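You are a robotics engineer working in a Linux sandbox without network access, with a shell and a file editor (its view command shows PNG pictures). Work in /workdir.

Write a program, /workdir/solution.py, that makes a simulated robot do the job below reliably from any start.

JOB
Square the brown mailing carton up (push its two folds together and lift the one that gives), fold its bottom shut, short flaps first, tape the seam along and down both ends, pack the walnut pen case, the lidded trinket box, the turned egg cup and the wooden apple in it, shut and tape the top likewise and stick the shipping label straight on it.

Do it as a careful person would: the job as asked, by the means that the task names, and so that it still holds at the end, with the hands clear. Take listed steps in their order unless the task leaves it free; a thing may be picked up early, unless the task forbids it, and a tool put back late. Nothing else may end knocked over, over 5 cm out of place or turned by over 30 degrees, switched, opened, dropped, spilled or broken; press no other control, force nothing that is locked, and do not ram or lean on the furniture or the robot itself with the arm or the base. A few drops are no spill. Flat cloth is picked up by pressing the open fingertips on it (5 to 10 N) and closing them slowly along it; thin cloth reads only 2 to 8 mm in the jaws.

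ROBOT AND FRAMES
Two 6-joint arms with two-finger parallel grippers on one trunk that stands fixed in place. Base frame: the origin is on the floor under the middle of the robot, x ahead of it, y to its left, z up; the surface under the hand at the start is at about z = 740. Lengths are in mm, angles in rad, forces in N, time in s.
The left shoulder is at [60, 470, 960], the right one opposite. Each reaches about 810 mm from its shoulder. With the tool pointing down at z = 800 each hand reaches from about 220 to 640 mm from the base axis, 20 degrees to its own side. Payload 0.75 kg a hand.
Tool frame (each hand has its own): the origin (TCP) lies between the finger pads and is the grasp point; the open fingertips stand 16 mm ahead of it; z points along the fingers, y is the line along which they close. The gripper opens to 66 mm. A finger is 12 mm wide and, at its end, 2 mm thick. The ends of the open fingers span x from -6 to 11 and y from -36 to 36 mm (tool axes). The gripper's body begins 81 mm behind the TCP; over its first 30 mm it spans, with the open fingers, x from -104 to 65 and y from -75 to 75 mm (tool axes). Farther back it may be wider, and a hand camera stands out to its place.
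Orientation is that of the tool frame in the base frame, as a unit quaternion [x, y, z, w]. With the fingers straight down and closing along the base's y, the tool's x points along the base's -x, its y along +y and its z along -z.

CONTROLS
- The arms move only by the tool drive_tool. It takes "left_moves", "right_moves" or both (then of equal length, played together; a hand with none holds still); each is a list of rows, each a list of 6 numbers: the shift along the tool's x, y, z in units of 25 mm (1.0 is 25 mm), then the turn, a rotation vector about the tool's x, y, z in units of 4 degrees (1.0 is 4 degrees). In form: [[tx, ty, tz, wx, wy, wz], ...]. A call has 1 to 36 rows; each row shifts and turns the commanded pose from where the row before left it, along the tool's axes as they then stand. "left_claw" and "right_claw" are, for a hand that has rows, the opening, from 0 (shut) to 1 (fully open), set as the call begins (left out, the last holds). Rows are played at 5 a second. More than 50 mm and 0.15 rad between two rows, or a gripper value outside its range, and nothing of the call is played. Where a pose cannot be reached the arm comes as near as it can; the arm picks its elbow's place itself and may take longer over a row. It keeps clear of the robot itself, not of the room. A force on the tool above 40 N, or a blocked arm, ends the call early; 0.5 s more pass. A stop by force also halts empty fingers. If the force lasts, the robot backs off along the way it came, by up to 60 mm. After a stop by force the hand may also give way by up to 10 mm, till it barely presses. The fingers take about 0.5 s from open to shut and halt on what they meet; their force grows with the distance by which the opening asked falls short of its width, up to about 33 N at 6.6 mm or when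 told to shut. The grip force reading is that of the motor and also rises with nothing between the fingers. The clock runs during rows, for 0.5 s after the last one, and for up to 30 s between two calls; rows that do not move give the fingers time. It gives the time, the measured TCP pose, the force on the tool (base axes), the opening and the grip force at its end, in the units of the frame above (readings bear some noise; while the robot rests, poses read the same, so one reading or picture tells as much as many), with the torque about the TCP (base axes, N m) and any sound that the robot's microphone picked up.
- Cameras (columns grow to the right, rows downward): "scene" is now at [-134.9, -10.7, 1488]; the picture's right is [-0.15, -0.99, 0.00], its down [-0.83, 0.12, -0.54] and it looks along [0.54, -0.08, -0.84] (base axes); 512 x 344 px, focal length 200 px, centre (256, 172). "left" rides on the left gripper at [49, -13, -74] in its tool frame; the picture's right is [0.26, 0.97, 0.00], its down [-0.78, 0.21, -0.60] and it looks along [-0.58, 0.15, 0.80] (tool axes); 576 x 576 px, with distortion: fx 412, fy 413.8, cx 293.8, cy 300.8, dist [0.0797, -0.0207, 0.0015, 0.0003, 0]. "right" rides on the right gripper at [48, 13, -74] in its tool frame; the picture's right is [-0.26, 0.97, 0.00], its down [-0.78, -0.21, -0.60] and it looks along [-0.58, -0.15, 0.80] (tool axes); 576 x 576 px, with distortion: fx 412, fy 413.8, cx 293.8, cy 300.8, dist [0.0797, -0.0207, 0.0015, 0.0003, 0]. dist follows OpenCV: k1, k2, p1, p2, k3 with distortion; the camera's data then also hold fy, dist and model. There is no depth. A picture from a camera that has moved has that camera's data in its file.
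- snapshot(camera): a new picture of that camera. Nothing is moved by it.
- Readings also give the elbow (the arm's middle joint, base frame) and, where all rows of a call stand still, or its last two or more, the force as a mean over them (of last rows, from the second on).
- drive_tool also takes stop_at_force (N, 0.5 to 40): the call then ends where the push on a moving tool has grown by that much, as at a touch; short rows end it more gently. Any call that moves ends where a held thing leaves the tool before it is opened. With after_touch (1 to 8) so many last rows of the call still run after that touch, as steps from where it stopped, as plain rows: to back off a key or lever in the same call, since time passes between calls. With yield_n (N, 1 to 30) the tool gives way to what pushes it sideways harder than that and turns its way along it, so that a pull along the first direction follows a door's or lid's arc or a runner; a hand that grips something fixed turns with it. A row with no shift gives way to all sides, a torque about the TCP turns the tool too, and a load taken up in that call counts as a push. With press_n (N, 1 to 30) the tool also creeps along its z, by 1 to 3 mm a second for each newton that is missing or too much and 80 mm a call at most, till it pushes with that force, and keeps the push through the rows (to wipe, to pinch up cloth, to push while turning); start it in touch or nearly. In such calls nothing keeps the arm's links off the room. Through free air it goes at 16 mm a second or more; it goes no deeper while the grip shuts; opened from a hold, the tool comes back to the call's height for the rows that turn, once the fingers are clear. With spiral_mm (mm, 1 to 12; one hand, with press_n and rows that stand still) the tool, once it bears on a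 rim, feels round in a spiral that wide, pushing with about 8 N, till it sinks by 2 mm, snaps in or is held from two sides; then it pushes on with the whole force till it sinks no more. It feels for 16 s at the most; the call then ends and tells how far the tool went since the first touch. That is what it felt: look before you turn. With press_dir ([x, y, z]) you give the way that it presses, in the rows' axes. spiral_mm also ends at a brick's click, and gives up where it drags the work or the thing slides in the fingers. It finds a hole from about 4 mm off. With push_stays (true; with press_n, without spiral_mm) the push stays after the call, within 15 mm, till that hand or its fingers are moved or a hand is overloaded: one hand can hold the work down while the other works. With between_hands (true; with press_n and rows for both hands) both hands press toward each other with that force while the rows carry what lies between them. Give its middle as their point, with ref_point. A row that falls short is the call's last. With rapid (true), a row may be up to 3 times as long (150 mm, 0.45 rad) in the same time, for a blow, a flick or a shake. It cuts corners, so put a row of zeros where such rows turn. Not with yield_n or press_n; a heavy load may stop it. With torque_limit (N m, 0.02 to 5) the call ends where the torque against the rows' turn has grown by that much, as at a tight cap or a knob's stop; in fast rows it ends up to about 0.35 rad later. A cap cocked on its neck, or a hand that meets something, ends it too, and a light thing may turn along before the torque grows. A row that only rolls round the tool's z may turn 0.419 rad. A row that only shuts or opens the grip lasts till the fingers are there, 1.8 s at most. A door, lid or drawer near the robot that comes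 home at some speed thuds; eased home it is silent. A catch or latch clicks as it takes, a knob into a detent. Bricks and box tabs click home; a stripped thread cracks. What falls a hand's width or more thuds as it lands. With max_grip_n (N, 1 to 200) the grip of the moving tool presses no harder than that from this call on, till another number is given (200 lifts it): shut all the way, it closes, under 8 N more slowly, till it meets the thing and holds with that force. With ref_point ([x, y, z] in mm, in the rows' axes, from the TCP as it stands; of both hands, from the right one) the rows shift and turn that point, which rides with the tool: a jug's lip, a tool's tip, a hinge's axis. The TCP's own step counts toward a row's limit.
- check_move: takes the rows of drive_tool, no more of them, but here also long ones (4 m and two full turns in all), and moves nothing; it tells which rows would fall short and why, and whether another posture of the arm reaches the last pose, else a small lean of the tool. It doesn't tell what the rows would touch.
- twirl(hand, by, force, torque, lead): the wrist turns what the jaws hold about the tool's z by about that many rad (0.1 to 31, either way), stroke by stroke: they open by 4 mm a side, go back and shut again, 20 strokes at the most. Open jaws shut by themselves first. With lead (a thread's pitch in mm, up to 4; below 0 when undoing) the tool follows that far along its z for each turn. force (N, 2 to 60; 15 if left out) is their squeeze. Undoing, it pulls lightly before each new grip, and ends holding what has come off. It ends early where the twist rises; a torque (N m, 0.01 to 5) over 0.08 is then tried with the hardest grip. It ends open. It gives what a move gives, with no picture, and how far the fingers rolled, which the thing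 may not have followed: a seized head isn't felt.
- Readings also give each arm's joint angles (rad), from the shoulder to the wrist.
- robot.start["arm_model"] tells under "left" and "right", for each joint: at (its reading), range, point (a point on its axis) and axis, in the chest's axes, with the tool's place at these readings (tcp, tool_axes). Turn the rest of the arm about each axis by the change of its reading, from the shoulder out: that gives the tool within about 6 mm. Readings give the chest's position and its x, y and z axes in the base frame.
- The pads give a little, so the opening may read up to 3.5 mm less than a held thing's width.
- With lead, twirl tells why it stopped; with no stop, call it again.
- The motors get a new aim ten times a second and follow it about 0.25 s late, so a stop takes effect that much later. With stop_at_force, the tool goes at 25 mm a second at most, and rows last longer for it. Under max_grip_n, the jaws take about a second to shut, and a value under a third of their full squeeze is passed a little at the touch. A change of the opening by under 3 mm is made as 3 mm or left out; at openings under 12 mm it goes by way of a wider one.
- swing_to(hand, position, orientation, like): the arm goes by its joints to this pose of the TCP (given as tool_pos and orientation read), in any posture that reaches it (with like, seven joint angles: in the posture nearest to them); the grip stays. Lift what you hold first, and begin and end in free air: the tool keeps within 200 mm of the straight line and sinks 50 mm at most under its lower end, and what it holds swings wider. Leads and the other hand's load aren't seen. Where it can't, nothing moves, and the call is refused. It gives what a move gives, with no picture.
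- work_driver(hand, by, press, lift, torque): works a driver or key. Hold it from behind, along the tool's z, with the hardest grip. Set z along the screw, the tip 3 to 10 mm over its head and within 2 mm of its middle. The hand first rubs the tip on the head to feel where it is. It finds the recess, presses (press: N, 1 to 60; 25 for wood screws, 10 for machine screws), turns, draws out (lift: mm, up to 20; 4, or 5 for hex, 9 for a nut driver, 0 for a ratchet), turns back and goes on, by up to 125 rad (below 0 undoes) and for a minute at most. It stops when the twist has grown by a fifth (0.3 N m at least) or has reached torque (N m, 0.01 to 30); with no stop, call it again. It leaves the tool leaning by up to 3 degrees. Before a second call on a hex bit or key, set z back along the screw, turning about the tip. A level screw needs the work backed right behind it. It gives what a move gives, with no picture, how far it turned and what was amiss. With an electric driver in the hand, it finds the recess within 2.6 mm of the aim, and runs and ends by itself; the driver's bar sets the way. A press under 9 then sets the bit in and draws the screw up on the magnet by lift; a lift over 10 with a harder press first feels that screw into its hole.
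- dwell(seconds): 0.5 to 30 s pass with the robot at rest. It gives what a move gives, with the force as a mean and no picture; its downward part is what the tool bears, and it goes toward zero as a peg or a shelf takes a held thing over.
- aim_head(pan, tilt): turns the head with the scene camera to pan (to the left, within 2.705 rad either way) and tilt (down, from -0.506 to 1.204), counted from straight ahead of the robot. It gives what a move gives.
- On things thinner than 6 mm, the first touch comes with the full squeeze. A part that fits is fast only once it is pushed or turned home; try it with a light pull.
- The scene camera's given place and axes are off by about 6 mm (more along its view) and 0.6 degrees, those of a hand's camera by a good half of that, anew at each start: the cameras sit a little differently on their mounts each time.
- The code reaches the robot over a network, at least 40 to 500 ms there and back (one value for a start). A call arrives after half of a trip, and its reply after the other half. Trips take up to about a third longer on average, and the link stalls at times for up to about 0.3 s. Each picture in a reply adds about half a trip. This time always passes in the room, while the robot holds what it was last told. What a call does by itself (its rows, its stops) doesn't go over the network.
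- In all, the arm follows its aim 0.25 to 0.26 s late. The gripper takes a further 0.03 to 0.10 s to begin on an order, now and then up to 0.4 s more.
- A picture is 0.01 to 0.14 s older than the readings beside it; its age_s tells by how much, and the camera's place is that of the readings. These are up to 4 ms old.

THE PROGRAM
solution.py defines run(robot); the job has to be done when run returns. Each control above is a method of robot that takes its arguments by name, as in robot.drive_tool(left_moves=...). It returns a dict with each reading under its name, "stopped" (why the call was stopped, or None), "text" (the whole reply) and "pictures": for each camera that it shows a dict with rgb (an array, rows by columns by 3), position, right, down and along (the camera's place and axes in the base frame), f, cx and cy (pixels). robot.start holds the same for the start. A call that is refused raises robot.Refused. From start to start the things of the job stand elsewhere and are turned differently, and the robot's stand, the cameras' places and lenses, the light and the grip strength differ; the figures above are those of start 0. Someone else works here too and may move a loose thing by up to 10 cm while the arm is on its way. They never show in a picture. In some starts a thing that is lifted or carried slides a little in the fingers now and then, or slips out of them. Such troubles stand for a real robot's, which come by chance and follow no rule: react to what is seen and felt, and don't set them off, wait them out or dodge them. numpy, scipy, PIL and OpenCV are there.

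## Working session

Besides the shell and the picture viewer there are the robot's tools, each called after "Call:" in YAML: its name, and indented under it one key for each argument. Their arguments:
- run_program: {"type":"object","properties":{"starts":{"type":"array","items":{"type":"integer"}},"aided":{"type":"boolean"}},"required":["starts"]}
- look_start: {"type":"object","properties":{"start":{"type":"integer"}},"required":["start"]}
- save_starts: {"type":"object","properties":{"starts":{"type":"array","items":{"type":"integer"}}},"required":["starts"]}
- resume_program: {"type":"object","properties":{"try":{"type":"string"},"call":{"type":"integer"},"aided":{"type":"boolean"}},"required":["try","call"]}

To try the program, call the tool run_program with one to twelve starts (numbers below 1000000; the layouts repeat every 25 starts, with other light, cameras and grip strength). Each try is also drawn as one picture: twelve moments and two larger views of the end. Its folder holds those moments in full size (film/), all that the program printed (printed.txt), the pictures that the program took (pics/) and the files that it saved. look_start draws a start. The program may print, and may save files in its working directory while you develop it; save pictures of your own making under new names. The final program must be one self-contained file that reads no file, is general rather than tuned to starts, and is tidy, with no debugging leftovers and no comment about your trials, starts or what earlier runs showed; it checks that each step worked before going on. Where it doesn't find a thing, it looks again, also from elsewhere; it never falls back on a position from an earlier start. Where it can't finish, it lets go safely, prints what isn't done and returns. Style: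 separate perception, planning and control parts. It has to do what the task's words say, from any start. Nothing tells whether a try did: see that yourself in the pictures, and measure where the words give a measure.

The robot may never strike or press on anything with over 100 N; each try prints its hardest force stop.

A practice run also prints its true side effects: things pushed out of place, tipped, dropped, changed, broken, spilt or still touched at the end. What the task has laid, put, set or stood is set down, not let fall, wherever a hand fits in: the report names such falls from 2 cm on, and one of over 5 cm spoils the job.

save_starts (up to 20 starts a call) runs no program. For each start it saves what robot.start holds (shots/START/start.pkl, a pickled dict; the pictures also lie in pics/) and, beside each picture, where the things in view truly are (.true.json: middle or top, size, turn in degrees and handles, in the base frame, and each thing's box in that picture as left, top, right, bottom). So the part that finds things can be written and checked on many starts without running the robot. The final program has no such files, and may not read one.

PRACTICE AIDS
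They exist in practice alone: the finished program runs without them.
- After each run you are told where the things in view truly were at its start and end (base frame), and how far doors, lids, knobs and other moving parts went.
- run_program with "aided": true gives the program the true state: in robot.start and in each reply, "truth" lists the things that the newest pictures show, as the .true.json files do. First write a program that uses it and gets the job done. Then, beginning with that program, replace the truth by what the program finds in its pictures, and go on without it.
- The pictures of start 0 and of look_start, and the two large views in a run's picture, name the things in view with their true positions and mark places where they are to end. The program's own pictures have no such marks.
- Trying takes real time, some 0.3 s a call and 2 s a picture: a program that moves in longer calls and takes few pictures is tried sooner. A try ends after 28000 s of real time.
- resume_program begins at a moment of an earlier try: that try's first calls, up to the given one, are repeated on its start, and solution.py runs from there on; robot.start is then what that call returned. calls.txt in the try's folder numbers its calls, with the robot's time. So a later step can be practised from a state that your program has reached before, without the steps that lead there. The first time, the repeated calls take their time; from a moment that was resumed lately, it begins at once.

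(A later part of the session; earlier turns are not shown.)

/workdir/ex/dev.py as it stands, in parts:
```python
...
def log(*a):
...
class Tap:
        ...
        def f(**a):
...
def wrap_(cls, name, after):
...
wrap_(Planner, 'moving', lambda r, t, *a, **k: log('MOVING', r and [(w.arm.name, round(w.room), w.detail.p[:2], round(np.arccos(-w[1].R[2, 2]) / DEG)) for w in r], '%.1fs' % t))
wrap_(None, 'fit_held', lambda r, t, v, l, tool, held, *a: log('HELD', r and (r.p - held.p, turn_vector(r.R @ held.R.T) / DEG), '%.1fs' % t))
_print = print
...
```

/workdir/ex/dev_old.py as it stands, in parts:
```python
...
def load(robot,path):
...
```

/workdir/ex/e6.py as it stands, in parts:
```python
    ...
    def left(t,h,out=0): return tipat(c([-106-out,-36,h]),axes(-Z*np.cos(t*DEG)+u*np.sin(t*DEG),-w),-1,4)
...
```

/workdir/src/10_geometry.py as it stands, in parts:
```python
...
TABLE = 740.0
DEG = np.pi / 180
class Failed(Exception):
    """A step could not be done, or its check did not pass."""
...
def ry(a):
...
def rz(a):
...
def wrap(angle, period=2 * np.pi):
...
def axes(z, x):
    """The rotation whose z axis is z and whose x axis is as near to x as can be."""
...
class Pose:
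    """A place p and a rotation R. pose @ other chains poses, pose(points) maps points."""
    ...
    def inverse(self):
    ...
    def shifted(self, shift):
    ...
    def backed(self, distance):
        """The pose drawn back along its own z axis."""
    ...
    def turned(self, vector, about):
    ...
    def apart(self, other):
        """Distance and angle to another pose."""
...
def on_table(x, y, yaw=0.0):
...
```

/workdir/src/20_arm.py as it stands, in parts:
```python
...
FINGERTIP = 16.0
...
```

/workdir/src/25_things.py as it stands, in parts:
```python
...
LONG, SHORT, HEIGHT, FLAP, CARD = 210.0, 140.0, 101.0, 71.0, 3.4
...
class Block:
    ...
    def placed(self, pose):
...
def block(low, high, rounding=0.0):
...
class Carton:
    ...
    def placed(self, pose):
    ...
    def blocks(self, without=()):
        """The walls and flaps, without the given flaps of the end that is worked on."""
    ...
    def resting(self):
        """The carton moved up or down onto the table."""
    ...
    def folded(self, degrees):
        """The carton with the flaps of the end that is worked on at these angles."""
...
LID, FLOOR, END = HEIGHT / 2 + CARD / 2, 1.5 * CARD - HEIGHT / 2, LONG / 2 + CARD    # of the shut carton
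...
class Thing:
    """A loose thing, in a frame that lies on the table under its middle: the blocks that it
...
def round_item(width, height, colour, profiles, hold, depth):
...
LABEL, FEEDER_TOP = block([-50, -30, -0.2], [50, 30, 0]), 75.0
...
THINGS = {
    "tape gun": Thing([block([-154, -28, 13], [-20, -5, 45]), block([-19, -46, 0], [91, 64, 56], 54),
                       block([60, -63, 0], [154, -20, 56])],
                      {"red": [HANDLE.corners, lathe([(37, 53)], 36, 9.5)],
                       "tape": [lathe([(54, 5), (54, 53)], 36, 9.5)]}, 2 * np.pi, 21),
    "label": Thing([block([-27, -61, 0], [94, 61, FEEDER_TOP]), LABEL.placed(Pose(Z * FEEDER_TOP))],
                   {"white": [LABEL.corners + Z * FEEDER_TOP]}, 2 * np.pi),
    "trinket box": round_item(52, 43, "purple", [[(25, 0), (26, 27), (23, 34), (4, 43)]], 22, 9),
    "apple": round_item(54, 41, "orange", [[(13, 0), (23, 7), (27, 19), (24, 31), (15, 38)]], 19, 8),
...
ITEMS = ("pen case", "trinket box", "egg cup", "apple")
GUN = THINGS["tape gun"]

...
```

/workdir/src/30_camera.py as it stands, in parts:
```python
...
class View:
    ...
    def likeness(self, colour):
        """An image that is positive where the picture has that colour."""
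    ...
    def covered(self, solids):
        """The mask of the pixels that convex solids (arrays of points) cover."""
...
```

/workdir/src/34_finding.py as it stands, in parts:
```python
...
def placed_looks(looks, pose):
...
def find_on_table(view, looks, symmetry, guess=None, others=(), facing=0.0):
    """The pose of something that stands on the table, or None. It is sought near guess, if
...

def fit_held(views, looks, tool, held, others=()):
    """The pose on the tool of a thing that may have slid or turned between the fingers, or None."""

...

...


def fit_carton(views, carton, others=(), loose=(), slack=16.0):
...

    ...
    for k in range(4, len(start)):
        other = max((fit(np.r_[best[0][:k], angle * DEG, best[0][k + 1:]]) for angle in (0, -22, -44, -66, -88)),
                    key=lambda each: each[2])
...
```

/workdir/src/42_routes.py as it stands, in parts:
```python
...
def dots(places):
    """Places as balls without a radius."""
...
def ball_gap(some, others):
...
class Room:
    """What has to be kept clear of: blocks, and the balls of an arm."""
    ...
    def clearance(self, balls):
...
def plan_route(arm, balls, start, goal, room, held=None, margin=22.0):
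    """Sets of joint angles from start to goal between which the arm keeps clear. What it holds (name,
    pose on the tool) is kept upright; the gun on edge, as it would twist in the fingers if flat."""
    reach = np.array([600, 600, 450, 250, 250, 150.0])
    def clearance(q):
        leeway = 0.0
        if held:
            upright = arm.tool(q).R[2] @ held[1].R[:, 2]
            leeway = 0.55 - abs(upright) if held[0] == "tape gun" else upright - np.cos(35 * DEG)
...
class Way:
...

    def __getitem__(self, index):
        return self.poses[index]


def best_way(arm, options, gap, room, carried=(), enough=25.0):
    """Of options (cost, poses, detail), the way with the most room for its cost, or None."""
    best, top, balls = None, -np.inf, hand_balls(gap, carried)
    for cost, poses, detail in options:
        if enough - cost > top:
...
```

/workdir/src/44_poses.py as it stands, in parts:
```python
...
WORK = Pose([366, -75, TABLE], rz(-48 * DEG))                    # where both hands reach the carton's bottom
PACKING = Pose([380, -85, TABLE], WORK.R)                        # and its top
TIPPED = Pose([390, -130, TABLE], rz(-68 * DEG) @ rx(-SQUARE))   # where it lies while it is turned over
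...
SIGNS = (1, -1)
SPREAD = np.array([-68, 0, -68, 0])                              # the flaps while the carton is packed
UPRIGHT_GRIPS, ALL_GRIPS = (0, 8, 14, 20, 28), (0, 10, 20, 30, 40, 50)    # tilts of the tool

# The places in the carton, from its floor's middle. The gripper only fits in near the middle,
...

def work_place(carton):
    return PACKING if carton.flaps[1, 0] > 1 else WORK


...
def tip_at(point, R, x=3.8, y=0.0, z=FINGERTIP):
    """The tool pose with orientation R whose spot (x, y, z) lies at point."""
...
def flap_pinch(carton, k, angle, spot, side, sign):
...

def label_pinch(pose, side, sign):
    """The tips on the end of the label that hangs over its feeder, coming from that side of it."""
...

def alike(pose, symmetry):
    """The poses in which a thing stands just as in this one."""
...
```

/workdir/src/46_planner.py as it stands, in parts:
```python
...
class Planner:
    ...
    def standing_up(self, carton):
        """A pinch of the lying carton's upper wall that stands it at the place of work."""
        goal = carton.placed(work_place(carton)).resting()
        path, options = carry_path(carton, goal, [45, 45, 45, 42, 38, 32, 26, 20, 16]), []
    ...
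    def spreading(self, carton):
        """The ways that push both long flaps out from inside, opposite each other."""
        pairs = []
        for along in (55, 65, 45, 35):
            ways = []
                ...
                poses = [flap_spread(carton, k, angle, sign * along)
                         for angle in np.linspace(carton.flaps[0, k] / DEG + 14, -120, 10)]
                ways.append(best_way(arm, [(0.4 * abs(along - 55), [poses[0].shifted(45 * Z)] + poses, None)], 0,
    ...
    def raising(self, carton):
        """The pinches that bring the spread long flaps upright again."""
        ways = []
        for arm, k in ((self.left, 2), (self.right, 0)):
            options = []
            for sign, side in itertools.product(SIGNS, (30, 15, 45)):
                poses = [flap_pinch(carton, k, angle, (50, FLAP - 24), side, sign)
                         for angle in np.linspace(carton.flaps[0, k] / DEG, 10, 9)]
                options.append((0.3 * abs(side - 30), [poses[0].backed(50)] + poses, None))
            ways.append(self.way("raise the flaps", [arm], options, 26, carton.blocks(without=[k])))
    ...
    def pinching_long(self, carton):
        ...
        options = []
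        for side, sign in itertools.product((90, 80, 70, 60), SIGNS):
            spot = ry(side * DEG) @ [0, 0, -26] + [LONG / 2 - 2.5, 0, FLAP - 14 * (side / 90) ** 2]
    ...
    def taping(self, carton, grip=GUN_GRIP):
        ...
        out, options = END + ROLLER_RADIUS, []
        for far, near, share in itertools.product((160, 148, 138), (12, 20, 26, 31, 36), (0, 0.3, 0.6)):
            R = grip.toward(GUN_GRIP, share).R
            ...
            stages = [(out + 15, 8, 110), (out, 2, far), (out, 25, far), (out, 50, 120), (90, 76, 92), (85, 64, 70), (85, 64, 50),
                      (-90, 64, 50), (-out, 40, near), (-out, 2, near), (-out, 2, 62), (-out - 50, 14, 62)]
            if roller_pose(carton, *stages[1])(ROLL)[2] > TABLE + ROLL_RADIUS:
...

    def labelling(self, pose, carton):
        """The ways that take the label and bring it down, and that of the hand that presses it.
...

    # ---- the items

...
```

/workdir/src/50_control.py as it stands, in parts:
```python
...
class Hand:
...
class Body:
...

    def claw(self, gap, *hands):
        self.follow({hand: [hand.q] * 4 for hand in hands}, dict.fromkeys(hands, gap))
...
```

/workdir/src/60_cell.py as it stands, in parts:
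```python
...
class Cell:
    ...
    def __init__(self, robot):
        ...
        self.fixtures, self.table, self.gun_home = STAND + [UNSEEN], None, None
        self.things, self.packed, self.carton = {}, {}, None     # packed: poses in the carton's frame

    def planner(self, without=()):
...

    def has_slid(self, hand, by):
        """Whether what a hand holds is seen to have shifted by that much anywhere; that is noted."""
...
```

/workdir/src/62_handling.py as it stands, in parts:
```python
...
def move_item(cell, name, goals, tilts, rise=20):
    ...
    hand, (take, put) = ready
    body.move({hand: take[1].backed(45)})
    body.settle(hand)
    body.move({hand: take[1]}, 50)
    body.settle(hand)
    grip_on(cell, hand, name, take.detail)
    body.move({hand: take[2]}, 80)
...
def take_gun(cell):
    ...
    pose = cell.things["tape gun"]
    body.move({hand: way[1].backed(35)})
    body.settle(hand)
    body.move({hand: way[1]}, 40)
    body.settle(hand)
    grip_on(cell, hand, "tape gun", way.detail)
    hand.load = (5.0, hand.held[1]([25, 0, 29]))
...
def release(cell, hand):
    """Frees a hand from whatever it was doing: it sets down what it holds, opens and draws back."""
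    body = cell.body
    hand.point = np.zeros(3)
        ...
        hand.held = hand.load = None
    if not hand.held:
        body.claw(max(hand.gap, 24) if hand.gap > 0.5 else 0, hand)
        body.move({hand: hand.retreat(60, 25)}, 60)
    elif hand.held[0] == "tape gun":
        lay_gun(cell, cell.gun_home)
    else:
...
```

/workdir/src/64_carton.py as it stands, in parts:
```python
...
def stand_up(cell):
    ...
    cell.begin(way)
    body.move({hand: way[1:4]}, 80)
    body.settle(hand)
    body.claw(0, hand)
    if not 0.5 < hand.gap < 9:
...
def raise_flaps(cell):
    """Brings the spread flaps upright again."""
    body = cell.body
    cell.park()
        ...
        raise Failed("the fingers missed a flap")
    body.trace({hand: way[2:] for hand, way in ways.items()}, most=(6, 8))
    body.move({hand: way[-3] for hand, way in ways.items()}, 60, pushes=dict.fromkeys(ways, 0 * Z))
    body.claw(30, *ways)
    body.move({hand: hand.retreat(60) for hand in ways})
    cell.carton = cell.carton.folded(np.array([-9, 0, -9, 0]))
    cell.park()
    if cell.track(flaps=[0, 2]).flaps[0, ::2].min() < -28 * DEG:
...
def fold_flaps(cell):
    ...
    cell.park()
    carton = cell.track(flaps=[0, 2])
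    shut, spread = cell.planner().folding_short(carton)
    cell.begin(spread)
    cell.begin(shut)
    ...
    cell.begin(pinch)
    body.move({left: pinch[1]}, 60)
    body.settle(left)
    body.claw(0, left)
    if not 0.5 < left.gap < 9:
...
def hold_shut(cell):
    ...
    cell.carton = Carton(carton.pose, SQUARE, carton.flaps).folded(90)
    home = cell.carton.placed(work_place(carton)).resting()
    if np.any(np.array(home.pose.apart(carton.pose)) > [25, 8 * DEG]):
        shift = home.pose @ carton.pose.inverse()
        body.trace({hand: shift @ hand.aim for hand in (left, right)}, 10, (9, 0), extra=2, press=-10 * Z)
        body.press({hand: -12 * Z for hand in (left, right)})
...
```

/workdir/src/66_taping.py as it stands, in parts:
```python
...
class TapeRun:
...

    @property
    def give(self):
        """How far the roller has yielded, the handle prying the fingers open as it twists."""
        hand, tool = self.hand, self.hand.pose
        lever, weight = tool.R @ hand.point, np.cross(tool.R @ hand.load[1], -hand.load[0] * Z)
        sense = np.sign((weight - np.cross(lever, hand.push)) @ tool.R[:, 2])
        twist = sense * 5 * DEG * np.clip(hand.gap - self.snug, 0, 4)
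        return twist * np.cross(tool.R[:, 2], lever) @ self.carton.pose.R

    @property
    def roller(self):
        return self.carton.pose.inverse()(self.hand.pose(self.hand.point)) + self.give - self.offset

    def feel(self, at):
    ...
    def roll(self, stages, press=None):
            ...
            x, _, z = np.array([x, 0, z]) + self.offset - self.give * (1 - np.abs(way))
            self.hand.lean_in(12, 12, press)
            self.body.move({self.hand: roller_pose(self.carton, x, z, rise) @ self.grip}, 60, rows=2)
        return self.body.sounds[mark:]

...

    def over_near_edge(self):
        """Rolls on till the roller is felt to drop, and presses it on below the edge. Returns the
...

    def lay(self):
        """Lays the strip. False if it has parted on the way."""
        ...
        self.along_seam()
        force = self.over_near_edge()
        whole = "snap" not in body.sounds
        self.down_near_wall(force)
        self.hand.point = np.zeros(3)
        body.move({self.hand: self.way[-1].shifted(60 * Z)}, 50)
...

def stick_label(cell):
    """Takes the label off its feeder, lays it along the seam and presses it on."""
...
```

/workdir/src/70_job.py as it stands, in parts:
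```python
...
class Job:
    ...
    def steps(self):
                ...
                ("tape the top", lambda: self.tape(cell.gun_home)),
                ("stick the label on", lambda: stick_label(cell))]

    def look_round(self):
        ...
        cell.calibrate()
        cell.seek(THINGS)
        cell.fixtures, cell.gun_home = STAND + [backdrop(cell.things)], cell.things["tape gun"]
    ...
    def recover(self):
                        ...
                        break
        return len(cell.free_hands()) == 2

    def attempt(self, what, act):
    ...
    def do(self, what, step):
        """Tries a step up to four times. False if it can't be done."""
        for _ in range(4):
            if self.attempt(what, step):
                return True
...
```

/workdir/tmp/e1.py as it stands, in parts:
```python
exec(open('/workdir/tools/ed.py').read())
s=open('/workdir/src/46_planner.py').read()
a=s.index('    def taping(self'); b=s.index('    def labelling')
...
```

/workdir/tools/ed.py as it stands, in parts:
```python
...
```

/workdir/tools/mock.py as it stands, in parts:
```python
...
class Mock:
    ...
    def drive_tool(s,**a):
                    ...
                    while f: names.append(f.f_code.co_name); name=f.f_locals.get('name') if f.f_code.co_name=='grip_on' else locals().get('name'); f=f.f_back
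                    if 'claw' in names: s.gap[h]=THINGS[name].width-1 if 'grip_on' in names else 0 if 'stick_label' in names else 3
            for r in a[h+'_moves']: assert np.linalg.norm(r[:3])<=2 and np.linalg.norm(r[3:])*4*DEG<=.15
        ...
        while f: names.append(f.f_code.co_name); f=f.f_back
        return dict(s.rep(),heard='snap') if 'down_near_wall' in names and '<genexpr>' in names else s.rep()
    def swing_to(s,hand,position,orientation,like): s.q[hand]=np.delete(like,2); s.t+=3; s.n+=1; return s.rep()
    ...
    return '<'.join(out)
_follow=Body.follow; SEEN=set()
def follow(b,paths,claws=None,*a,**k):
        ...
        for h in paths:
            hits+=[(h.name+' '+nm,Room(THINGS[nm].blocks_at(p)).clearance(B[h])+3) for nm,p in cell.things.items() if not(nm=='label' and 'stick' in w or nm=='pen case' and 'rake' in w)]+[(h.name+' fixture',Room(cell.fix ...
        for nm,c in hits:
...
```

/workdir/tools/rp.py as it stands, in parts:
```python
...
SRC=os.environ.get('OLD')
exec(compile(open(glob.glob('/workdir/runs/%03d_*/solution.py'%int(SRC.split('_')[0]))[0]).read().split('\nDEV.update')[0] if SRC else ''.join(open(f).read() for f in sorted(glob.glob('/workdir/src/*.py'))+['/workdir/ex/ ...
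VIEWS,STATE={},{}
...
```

```bash
cd /workdir && cp -r src tmp/src_073 && cat > tmp/e.py <<'E'
exec(open('/workdir/tools/ed.py').read())
# ---- things
sub('25','''    "trinket box": round_item(''','''    "peeled label": Thing([block([-50, -32, -24], [54, 32, 10])], {"white": [LABEL.corners]}, 2 * np.pi),
    "trinket box": round_item(''')
sub('25','''GUN = THINGS["tape gun"]''','''LAID_OUT = ("tape gun", "label", "trinket box", "apple", "pen case", "egg cup")
GUN = THINGS["tape gun"]''')
sub('70','cell.seek(THINGS)','cell.seek(LAID_OUT)',2)
# ---- perception
sub('34','''def fit_held(''','''def is_gone(view, looks):
    """Whether the view shows little of a thing's first colour where its looks should be."""
    colour, solids = next(iter(looks.items()))
    inside = cv2.erode(view.covered(solids), np.ones((9, 9))) > view.hidden
    return inside.sum() > 300 and np.mean(view.likeness(colour)[inside] > 0) < 0.3


def fit_held(''')
sub('34','for angle in (0, -22, -44, -66, -88)),','for angle in range(44, -89, -22)),')
# ---- routes
sub('42','''        if held:
            upright''','''        if held and held[0] != "peeled label":
            upright''')
sub('42','''What it holds (name,
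    pose on the tool) is kept upright; the gun on edge, as it would twist in the fingers if flat."""''','''An item that it holds
    (name, pose on the tool) is kept upright; the gun on edge, as it would twist in the fingers if flat."""''')
# ---- poses
sub('44','PACKING = Pose([380, -85, TABLE], WORK.R) ','PACKING = Pose([388, -83, TABLE], WORK.R) ')
sub('44','''def work_place(carton):
    return PACKING if carton.flaps[1, 0] > 1 else WORK
''','''def at_work(carton):
    """The carton as it should stand for the work on its upper end."""
    return carton.placed(PACKING if carton.flaps[1, 0] > 1 else WORK).resting()


def has_strayed(carton, distance, angle):
    return np.any(np.array(at_work(carton).pose.apart(carton.pose)) > [distance, angle * DEG])
''')
s=open('/workdir/src/44_poses.py').read(); a=s.index('def label_pinch'); b=s.index('def alike')
open('/workdir/src/44_poses.py','w').write(s[:a]+'''def near_wall_rise(lowest, z):
    """The handle's rise with the roller at z, such that the hand is no lower than at the tape's end."""
    return max(lowest - 0.37 * (z - 2), 12)


def label_grip(side, sign):
    """The tool in the label's frame: its tips on the end that hangs over the feeder, coming from that side."""
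    return tip_at(np.array([-30 - abs(side) / 15, 0, 0]), rz(side * DEG) @ axes(X, sign * Y))


def label_pinch(pose, grip):
    """That grip on the label on its feeder, with the tool tilted up from the table."""
    return pose @ grip.turned(28 * DEG * Y, grip([3.8, 0, FINGERTIP])).shifted(FEEDER_TOP * Z)


def label_descent(pose, grip):
    """The tool's poses that bring the label's far end down first, then the rest, to pose."""
    length = 50 - grip([3.8, 0, FINGERTIP])[0]
    return [pose @ tip_at(np.array([50 - length * np.cos(a), 0, 2 + length * np.sin(a)]), ry(25 * DEG) @ grip.R)
            for a in np.linspace(40, 3 + 2.5 * (length - 80), 5) * DEG]


'''+s[b:])
# ---- planner
sub('46','goal = carton.placed(work_place(carton)).resting()','goal = at_work(carton)')
sub('46','''        """The ways that push both long flaps out from inside, opposite each other."""
        pairs = []
''','''        """The ways that push both long flaps out from inside, opposite each other, as far as there is room."""
        room, pairs = Room(self.blocks), []
        last = {k: next((angle + 4 for angle in range(-104, -121, -4) if room.clearance(
            dots(carton.flap(k, 0, angle * DEG)([[x, 0, FLAP] for x in range(-102, 103, 12)]))) < 5), -120) for k in (0, 2)}
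''')
sub('46','np.linspace(carton.flaps[0, k] / DEG + 14, -120, 10)]','np.linspace(carton.flaps[0, k] / DEG + 14, last[k], 10)]')
sub('46','''        """The pinches that bring the spread long flaps upright again."""
        ways = []
        for arm, k in ((self.left, 2), (self.right, 0)):
            options = []
            for sign, side in itertools.product(SIGNS, (30, 15, 45)):
                poses = [flap_pinch(carton, k, angle, (50, FLAP - 24), side, sign)
                         for angle in np.linspace(carton.flaps[0, k] / DEG, 10, 9)]
''','''        """The pinches that bend the long flaps so far that they then stand upright."""
        ways = []
        for arm, k in ((self.left, 2), (self.right, 0)):
            options, now = [], carton.flaps[0, k] / DEG
            for sign, side in itertools.product(SIGNS, (30, 15, 45)):
                poses = [flap_pinch(carton, k, angle, (50, FLAP - 24), side, sign)
                         for angle in [*np.linspace(now, UPRIGHT + (UPRIGHT - now) / 3, 9), UPRIGHT]]
''')
sub('44','''SPREAD = np.array([-68, 0, -68, 0])                              # the flaps while the carton is packed
''','''SPREAD = np.array([-68, 0, -68, 0])                              # the flaps while the carton is packed
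UPRIGHT = -9                                                     # the long ones before they are folded
''')
sub('46','for side, sign in itertools.product((90, 80, 70, 60), SIGNS):','for side, sign in itertools.product((90, 80, 70, 60, 40, 30), SIGNS):')
sub('46','(12, 20, 26, 31, 36), (0, 0.3, 0.6)):','(12, 18, 24, 29, 33, 37), (0, 0.3, 0.6)):')
sub('46','''(-90, 64, 50), (-out, 40, near), (-out, 2, near),''','''(-90, 64, 50), (-out, 43, near_wall_rise(near, 43)), (-out, 2, near),''')
s=open('/workdir/src/46_planner.py').read(); a=s.index('    def labelling'); b=s.index('    # ---- the items')
open('/workdir/src/46_planner.py','w').write(s[:a]+'''    def peeling(self, pose, carton):
        """The way that takes the label off its feeder so that it can be stuck on. Its detail is the grip."""
        plans = []
        for arm, sign, side in itertools.product((self.left, self.right), SIGNS, range(-75, 76, 15)):
            grip = label_grip(side, sign)
            pinch = label_pinch(pose, grip)
            takes = [(0.2 * (70 - back) + 0.15 * abs(side), [pinch.backed(back), pinch, pinch.shifted(pose.R @ [-8, 0, 20]),
                                                             pinch.shifted(100 * Z).backed(back - 20)], grip) for back in (70, 40)]
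            take = best_way(arm, takes, 30, Room(self.blocks + carton.blocks()), enough=15)
            for merit, lay, _ in self.stickings(arm, grip, carton)[:1] if take else ():
                plans.append((merit + take.merit - 2 * np.abs(take.start - lay.start).max(), take))
        if not plans:
            raise Failed("there is no room or reach to move the label")
        return max(plans, key=lambda plan: plan[0])[1]

    def stickings(self, arm, grip, carton):
        """(merit, the way that brings the label down, that of the other hand, which presses its far
        end), best first. The ways' detail is the label's pose on the carton."""
        plans = []
        for heading, flap in itertools.product((0, np.pi), SIGNS):
            goal = carton.pose @ Pose([0, 33 * flap, LID], rz(heading))
            descent = label_descent(goal, grip)
            lay = best_way(arm, [(0, [descent[0].shifted(25 * Z)] + descent + [descent[-1].backed(90)], goal)],
                           8, Room(self.blocks))
            press = lay and best_way(self.left if arm is self.right else self.right,
                                     label_presses(goal, [38]), 30, Room(self.blocks))
            if press and ball_gap(lay.balls[-2], press.balls[1]) > 5:
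                plans.append((lay.merit + press.merit + flap, lay, press))
        return sorted(plans, key=lambda plan: -plan[0])

    def smoothing(self, pose):
        """The way that presses the label, which lies at pose, down from end to end."""
        return self.way("press the label down", [self.left, self.right], label_presses(pose, [38, 12, -14, -40]), 30)

'''+s[b:])
sub('44','''def alike(''','''def label_presses(pose, places):
    """Options (cost, poses, detail) for the fingertips to come down on the label at these places along it."""
    return [(0, [pose @ tip_at(np.array([x, 0, z]), ry(15 * DEG) @ axes(-Z, sign * X))
                 for x, z in [(places[0], 30), *itertools.product(places, [0])]], pose) for sign in SIGNS]


def alike(''')
sub('42','''    def __getitem__(self, index):
        return self.poses[index]
''','''    def __getitem__(self, index):
        return self.poses[index]

    @property
    def merit(self):
        """A measure by which to compare ways; those with the wrist bent backward lose a little."""
        return min(self.room, 15) - self.cost - 4 * (self.start[4] < 0)
''')
# ---- control
sub('50','''        for _ in range(4):
            off = [''','''        for attempt in range(4):
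            if attempt > 1 and any(np.linalg.norm(hand.lag) > 9 for hand in hands):
                raise Failed("a hand is held up")
            off = [''')
sub('50','''    def claw(self''','''    def arrive(self, hand, pose, speed):
        """Moves a hand the last stretch to pose, on which its fingers are to meet nothing."""
        self.move({hand: pose}, speed)
        if hand.lag @ pose.R[:, 2] > 8:
            raise Failed("the fingers have met something")
        self.settle(hand)

    def claw(self''')
# ---- cell
sub('60','''    def has_slid(''','''    def close_in(self, hand, name, pose, near):
        """Brings a hand's fingers round a thing. From near before it, it looks whether that is still there."""
        before = self.things[name]
        self.body.move({hand: pose.backed(near)})
        self.body.settle(hand)
        view = self.eyes.view(hand)
        if (np.any(np.array(self.things[name].apart(before)) > [7, 7 * DEG]) if self.sight(name, view)
                else is_gone(view, placed_looks(THINGS[name].looks, before))):
            raise Failed(f"the {name} has been moved")
        self.things[name] = before
        self.body.arrive(hand, pose, 45)

    def has_slid(''')
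sub('62','''    body.move({hand: take[1].backed(45)})
    body.settle(hand)
    body.move({hand: take[1]}, 50)
    body.settle(hand)
''','''    cell.close_in(hand, name, take[1], 45)
''')
sub('62','''    body.move({hand: way[1].backed(35)})
    body.settle(hand)
    body.move({hand: way[1]}, 40)
    body.settle(hand)
''','''    cell.close_in(hand, "tape gun", way[1], 45)
''')
sub('62','''    if not hand.held:
        body.claw(max(hand.gap, 24) if hand.gap > 0.5 else 0, hand)
        body.move({hand: hand.retreat(60, 25)}, 60)
''','''    if not hand.held:
        body.claw(max(hand.gap, 24) if hand.gap > 0.5 else 0, hand)
    if not hand.held or hand.held[0] == "peeled label":
        body.move({hand: hand.retreat(60, 25)}, 60)
''')
sub('62','it sets down what it holds, opens and draws back."""','it sets down what it holds, opens and draws back.\n    Only the label, which can\'t be put back, is kept."""')
sub('70','''        return len(cell.free_hands()) == 2
''','''        return all(hand.held is None or hand.held[0] == "peeled label" for hand in (cell.left, cell.right))
''')
sub('70','''up to four times. False if it can't be done."""
        for _ in range(4):''','''up to six times. False if it can't be done."""
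        for _ in range(6):''')
sub('70','''                ("stick the label on", lambda: stick_label(cell))]''','''                ("take the label", lambda: take_label(cell)),
                ("stick it on", lambda: stick_label(cell)),
                ("press it down", lambda: smooth_label(cell))]''')
# ---- carton
sub('64','''    body.move({hand: way[1:4]}, 80)
    body.settle(hand)
''','''    body.move({hand: way[1:3]}, 80)
    body.arrive(hand, way[3], 80)
''')
sub('64','''    """Brings the spread flaps upright again."""
''','''    """Brings the long flaps upright, and draws the carton back to its place by them."""
''')
sub('64','''    body.trace({hand: way[2:] for hand, way in ways.items()}, most=(6, 8))
    body.move({hand: way[-3] for hand, way in ways.items()}, 60, pushes=dict.fromkeys(ways, 0 * Z))
    body.claw(30, *ways)
    body.move({hand: hand.retreat(60) for hand in ways})
    cell.carton = cell.carton.folded(np.array([-9, 0, -9, 0]))
''','''    shift = at_work(cell.carton).pose @ cell.carton.pose.inverse()
    body.trace({hand: way[2:-1] + [shift @ way[-1]] for hand, way in ways.items()}, most=(6, 8), extra=2)
    body.press(dict.fromkeys(ways, 0 * Z))
    body.claw(30, *ways)
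    body.move({hand: hand.retreat(60) for hand in ways})
    cell.carton = at_work(cell.carton)
    cell.carton.flaps[0, ::2] = UPRIGHT * DEG
''')
sub('64','''    carton = cell.track(flaps=[0, 2])
    shut, spread = cell.planner().folding_short(carton)
''','''    if cell.track(flaps=[0, 2]).flaps[0, 2] > 15 * DEG:    # it keeps the short ones down already
        return pin_flap(cell)
    if has_strayed(cell.carton, 12, 6):
        raise_flaps(cell)
    carton = cell.carton
    shut, spread = cell.planner().folding_short(carton)
''')
sub('64','''    home = cell.carton.placed(work_place(carton)).resting()
    if np.any(np.array(home.pose.apart(carton.pose)) > [25, 8 * DEG]):
        shift = home.pose @ carton.pose.inverse()
''','''    if has_strayed(carton, 25, 8):
        home = at_work(cell.carton)
        shift = home.pose @ carton.pose.inverse()
''')
sub('64','''    body.move({left: pinch[1]}, 60)
    body.settle(left)
''','''    body.arrive(left, pinch[1], 60)
''')
# ---- taping
s=open('/workdir/src/66_taping.py').read()
def cut(a,b,new):
    global s
    i=s.index(a); j=s.index(b,i) if b else len(s); s=s[:i]+new+s[j:]
cut('    @property\n    def give','    @property\n    def roller','''    @property
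    def twist(self):
        """How far the gun has turned about the tool's z, its handle prying the fingers open."""
        hand, tool = self.hand, self.hand.pose
        torque = np.cross(tool.R @ hand.load[1], -hand.load[0] * Z) - np.cross(tool.R @ hand.point, hand.push)
        return np.sign(torque @ tool.R[:, 2]) * 5 * DEG * np.clip(hand.gap - self.snug, 0, 4)

    @property
    def give(self):
        """How far the roller has yielded by that."""
        return self.hand.pose.R @ np.cross(self.twist * Z, self.hand.point) @ self.carton.pose.R

''')
s=s.replace('''            self.hand.lean_in(12, 12, press)
            self.body.move({self.hand: roller_pose(self.carton, x, z, rise) @ self.grip}, 60, rows=2)
''','''            pose = roller_pose(self.carton, x, z, rise - max(self.twist / DEG, 0)) @ self.grip
            self.hand.lean_in(12, 12, press)
            self.body.move({self.hand: pose}, 60, rows=2)
''')
cut('    def over_near_edge','    def lay(','''    def at_near_wall(self, z, off=0):
        return -self.OUT - off, z, near_wall_rise(self.near_rise, z)

    def over_near_edge(self):
        """Rolls on till the roller is felt to drop, and brings it to the wall below the edge."""
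        level = self.roller[2]
        for x in range(-100, -150, -7):
            self.roll([(x, self.TOP - 1, 44)], -5.5 * Z)
            if x < -105 and self.roller[2] < level - 7:
                break
        self.offset[0] = min(x + self.offset[0] + self.OUT - 6, 0)
        self.ease(self.at_near_wall(45, 4))
        self.roll([self.at_near_wall(43, 3)])
        self.roll([self.at_near_wall(41)], -2.5 * self.ahead)

    def down_near_wall(self):
        """Rolls down, never back, as the pull of the tape keeps the gun from twisting."""
        z, force, heard = 41, 4.8, ""
        while z > 3:
            self.feel(-self.OUT)
            z = max(min(z - 6.5, self.roller[2] - 3), 3)
            heard += self.roll([self.at_near_wall(z)], -force * self.ahead)
            force = min(force + 1.4 * ("rip" not in heard and z < 30), 8)

    def cut(self):
        """Tilts the blade into the tape."""
        cut = any(self.roll([(-self.OUT, z, angle)], -force * self.ahead).endswith("snap")
                  for z, force in ((4, 3.5), (16, 5), (28, 6)) for angle in (41, 49, 56, 62, 68))
        self.body.move({self.hand: self.way[-1]}, 30, pushes={self.hand: 0 * Z})
        if not cut:
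            raise Failed("the blade doesn't cut the tape")

''')
s=s.replace('''        force = self.over_near_edge()
''','''        self.over_near_edge()
''').replace('''        self.down_near_wall(force)
''','''        self.down_near_wall()
        self.cut()
''')
cut('def stick_label',None,'''def take_label(cell):
    """Peels the label off its feeder, and holds it over the carton."""
    body = cell.body
    cell.park()
    cell.track()
    cell.seek(["label"])
    hand, (way,) = cell.approach("label", lambda: [cell.planner(["label"]).peeling(cell.things["label"], cell.carton)])
    body.settle(hand)
    body.arrive(hand, way[1], 40)
    body.claw(0, hand)
    body.move({hand: way[2]}, 20)
    body.move({hand: way[3]}, 40)
    hand.held, pose = ("peeled label", way.detail.inverse()), cell.things["label"]
    cell.begin(cell.planner().stickings(hand.arm, way.detail, cell.carton)[0][1])
    left_behind = find_on_table(cell.eyes.view(), THINGS["label"].looks, 2 * np.pi, pose)
    if left_behind and left_behind.apart(pose)[0] < 12:
        hand.held = None
        raise Failed("the fingers missed the label")


def stick_label(cell):
    """Lays the label along the seam, and lets go of it once the other hand presses on its far end."""
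    body, hand = cell.body, cell.left if cell.left.held else cell.right
    if not hand.held:
        return
    plans = cell.planner().stickings(hand.arm, hand.held[1].inverse(), cell.track())
    if not plans:
        raise Failed("there is no room or reach to lay the label")
    _, lay, press = plans[0]
    cell.begin(lay)
    body.settle(hand)
    body.move({hand: lay[1:-1]}, 20)
    cell.label, hand.held = lay.detail, None
    body.settle(hand)
    presser = cell.begin(press)
    dab(body, presser, press[1])
    body.claw(lay.gap, hand)
    body.move({hand: hand.aim.shifted(lay.detail.R @ [-25, 0, 2])}, 15)
    body.move({hand: hand.retreat(70)})
    body.move({presser: press[0]}, 30, pushes={presser: 0 * Z})


def dab(body, hand, pose):
    """Presses the fingertips down at pose."""
    body.move({hand: pose.shifted(24 * Z)}, 60)
    body.move({hand: pose.shifted(2 * Z)}, 30)
    body.bear_down(hand, 6)


def smooth_label(cell):
    """Looks where the label lies, presses all of it down, and checks that it is straight."""
    body = cell.body
    for look in (True, False):
        cell.park()
        view = cell.look_at(cell.free_hands(), cell.label.p, 260, [Z, Z - 0.4 * X, Z - X]) or cell.eyes.view()
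        seen = find_on_table(view, {"white": [LABEL.corners + (cell.label.p[2] - TABLE) * Z]}, np.pi,
                             on_table(*cell.label.p[:2], cell.label.yaw))
        if not seen:
            raise Failed("the label isn't on the carton")
        cell.label = Pose([*seen.p[:2], cell.label.p[2]], seen.R)
        if look:
            way = cell.planner().smoothing(cell.label)
            hand = cell.alone(way)
            for pose in way[1:]:
                dab(body, hand, pose)
                body.move({hand: pose.shifted(24 * Z)}, 30, pushes={hand: 0 * Z})
            body.move({hand: hand.retreat(80)})
    cell.park()
    if abs(wrap(cell.label.yaw - cell.carton.pose.yaw, np.pi)) > 8 * DEG:
        raise Failed("the label is askew")


''')
open('/workdir/src/66_taping.py','w').write(s)
sub('60','''        self.things, self.packed, self.carton = {}, {}, None     # packed: poses in the carton's frame
''','''        self.things, self.packed = {}, {}        # poses on the table, and in the carton's frame
        self.carton = self.label = None          # label: its pose once it is on the carton
''')
sub('/workdir/tools/mock.py',"if 'down_near_wall' in names and","if 'cut' in names and")
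sub('/workdir/tools/mock.py',"0 if 'stick_label' in names","0 if 'take_label' in names")
sub('/workdir/tools/mock.py',"nm=='label' and 'stick' in w","nm=='label' and 'take_label' in w+where2()")
sub('/workdir/tools/mock.py',"_follow=Body.follow;","where2=lambda:' '.join(f.name for f in traceback.extract_stack())\nfind_on_table=lambda v,l,s,g=None,*a:g if s<4 else None\n_follow=Body.follow;")
sub('/workdir/ex/dev.py',"wrap_(None, 'fit_held'","wrap_(None, 'is_gone', lambda r, t, *a: log('GONE', r))\nwrap_(None, 'smooth_label', lambda r, t, c: log('LABEL', r, c.label and (c.carton.pose.inverse() @ c.label).p, c.label and (c.label.yaw - c.carton.pose.yaw) / DEG))\nwrap_(None, 'fit_held'")
E
python3 tmp/e.py && grep -n "work_place" src/*.py; python3 tools/mock.py 7 10 | tail -12
```

```text
LAYOUT 7
   workplace [(385, -261, -84), (390, -200, -84)] ['trinket box', 'apple', 'pen case', 'egg cup'] 6s
   workplace as is 0 [] 1s
  OK calls 639 pics 133 t 1195 cpu 22
LAYOUT 10
   workplace [(390, -110, -80)] ['trinket box', 'apple'] 1s
   workplace as is 0 [] 1s
  OK calls 616 pics 132 t 1148 cpu 15
```

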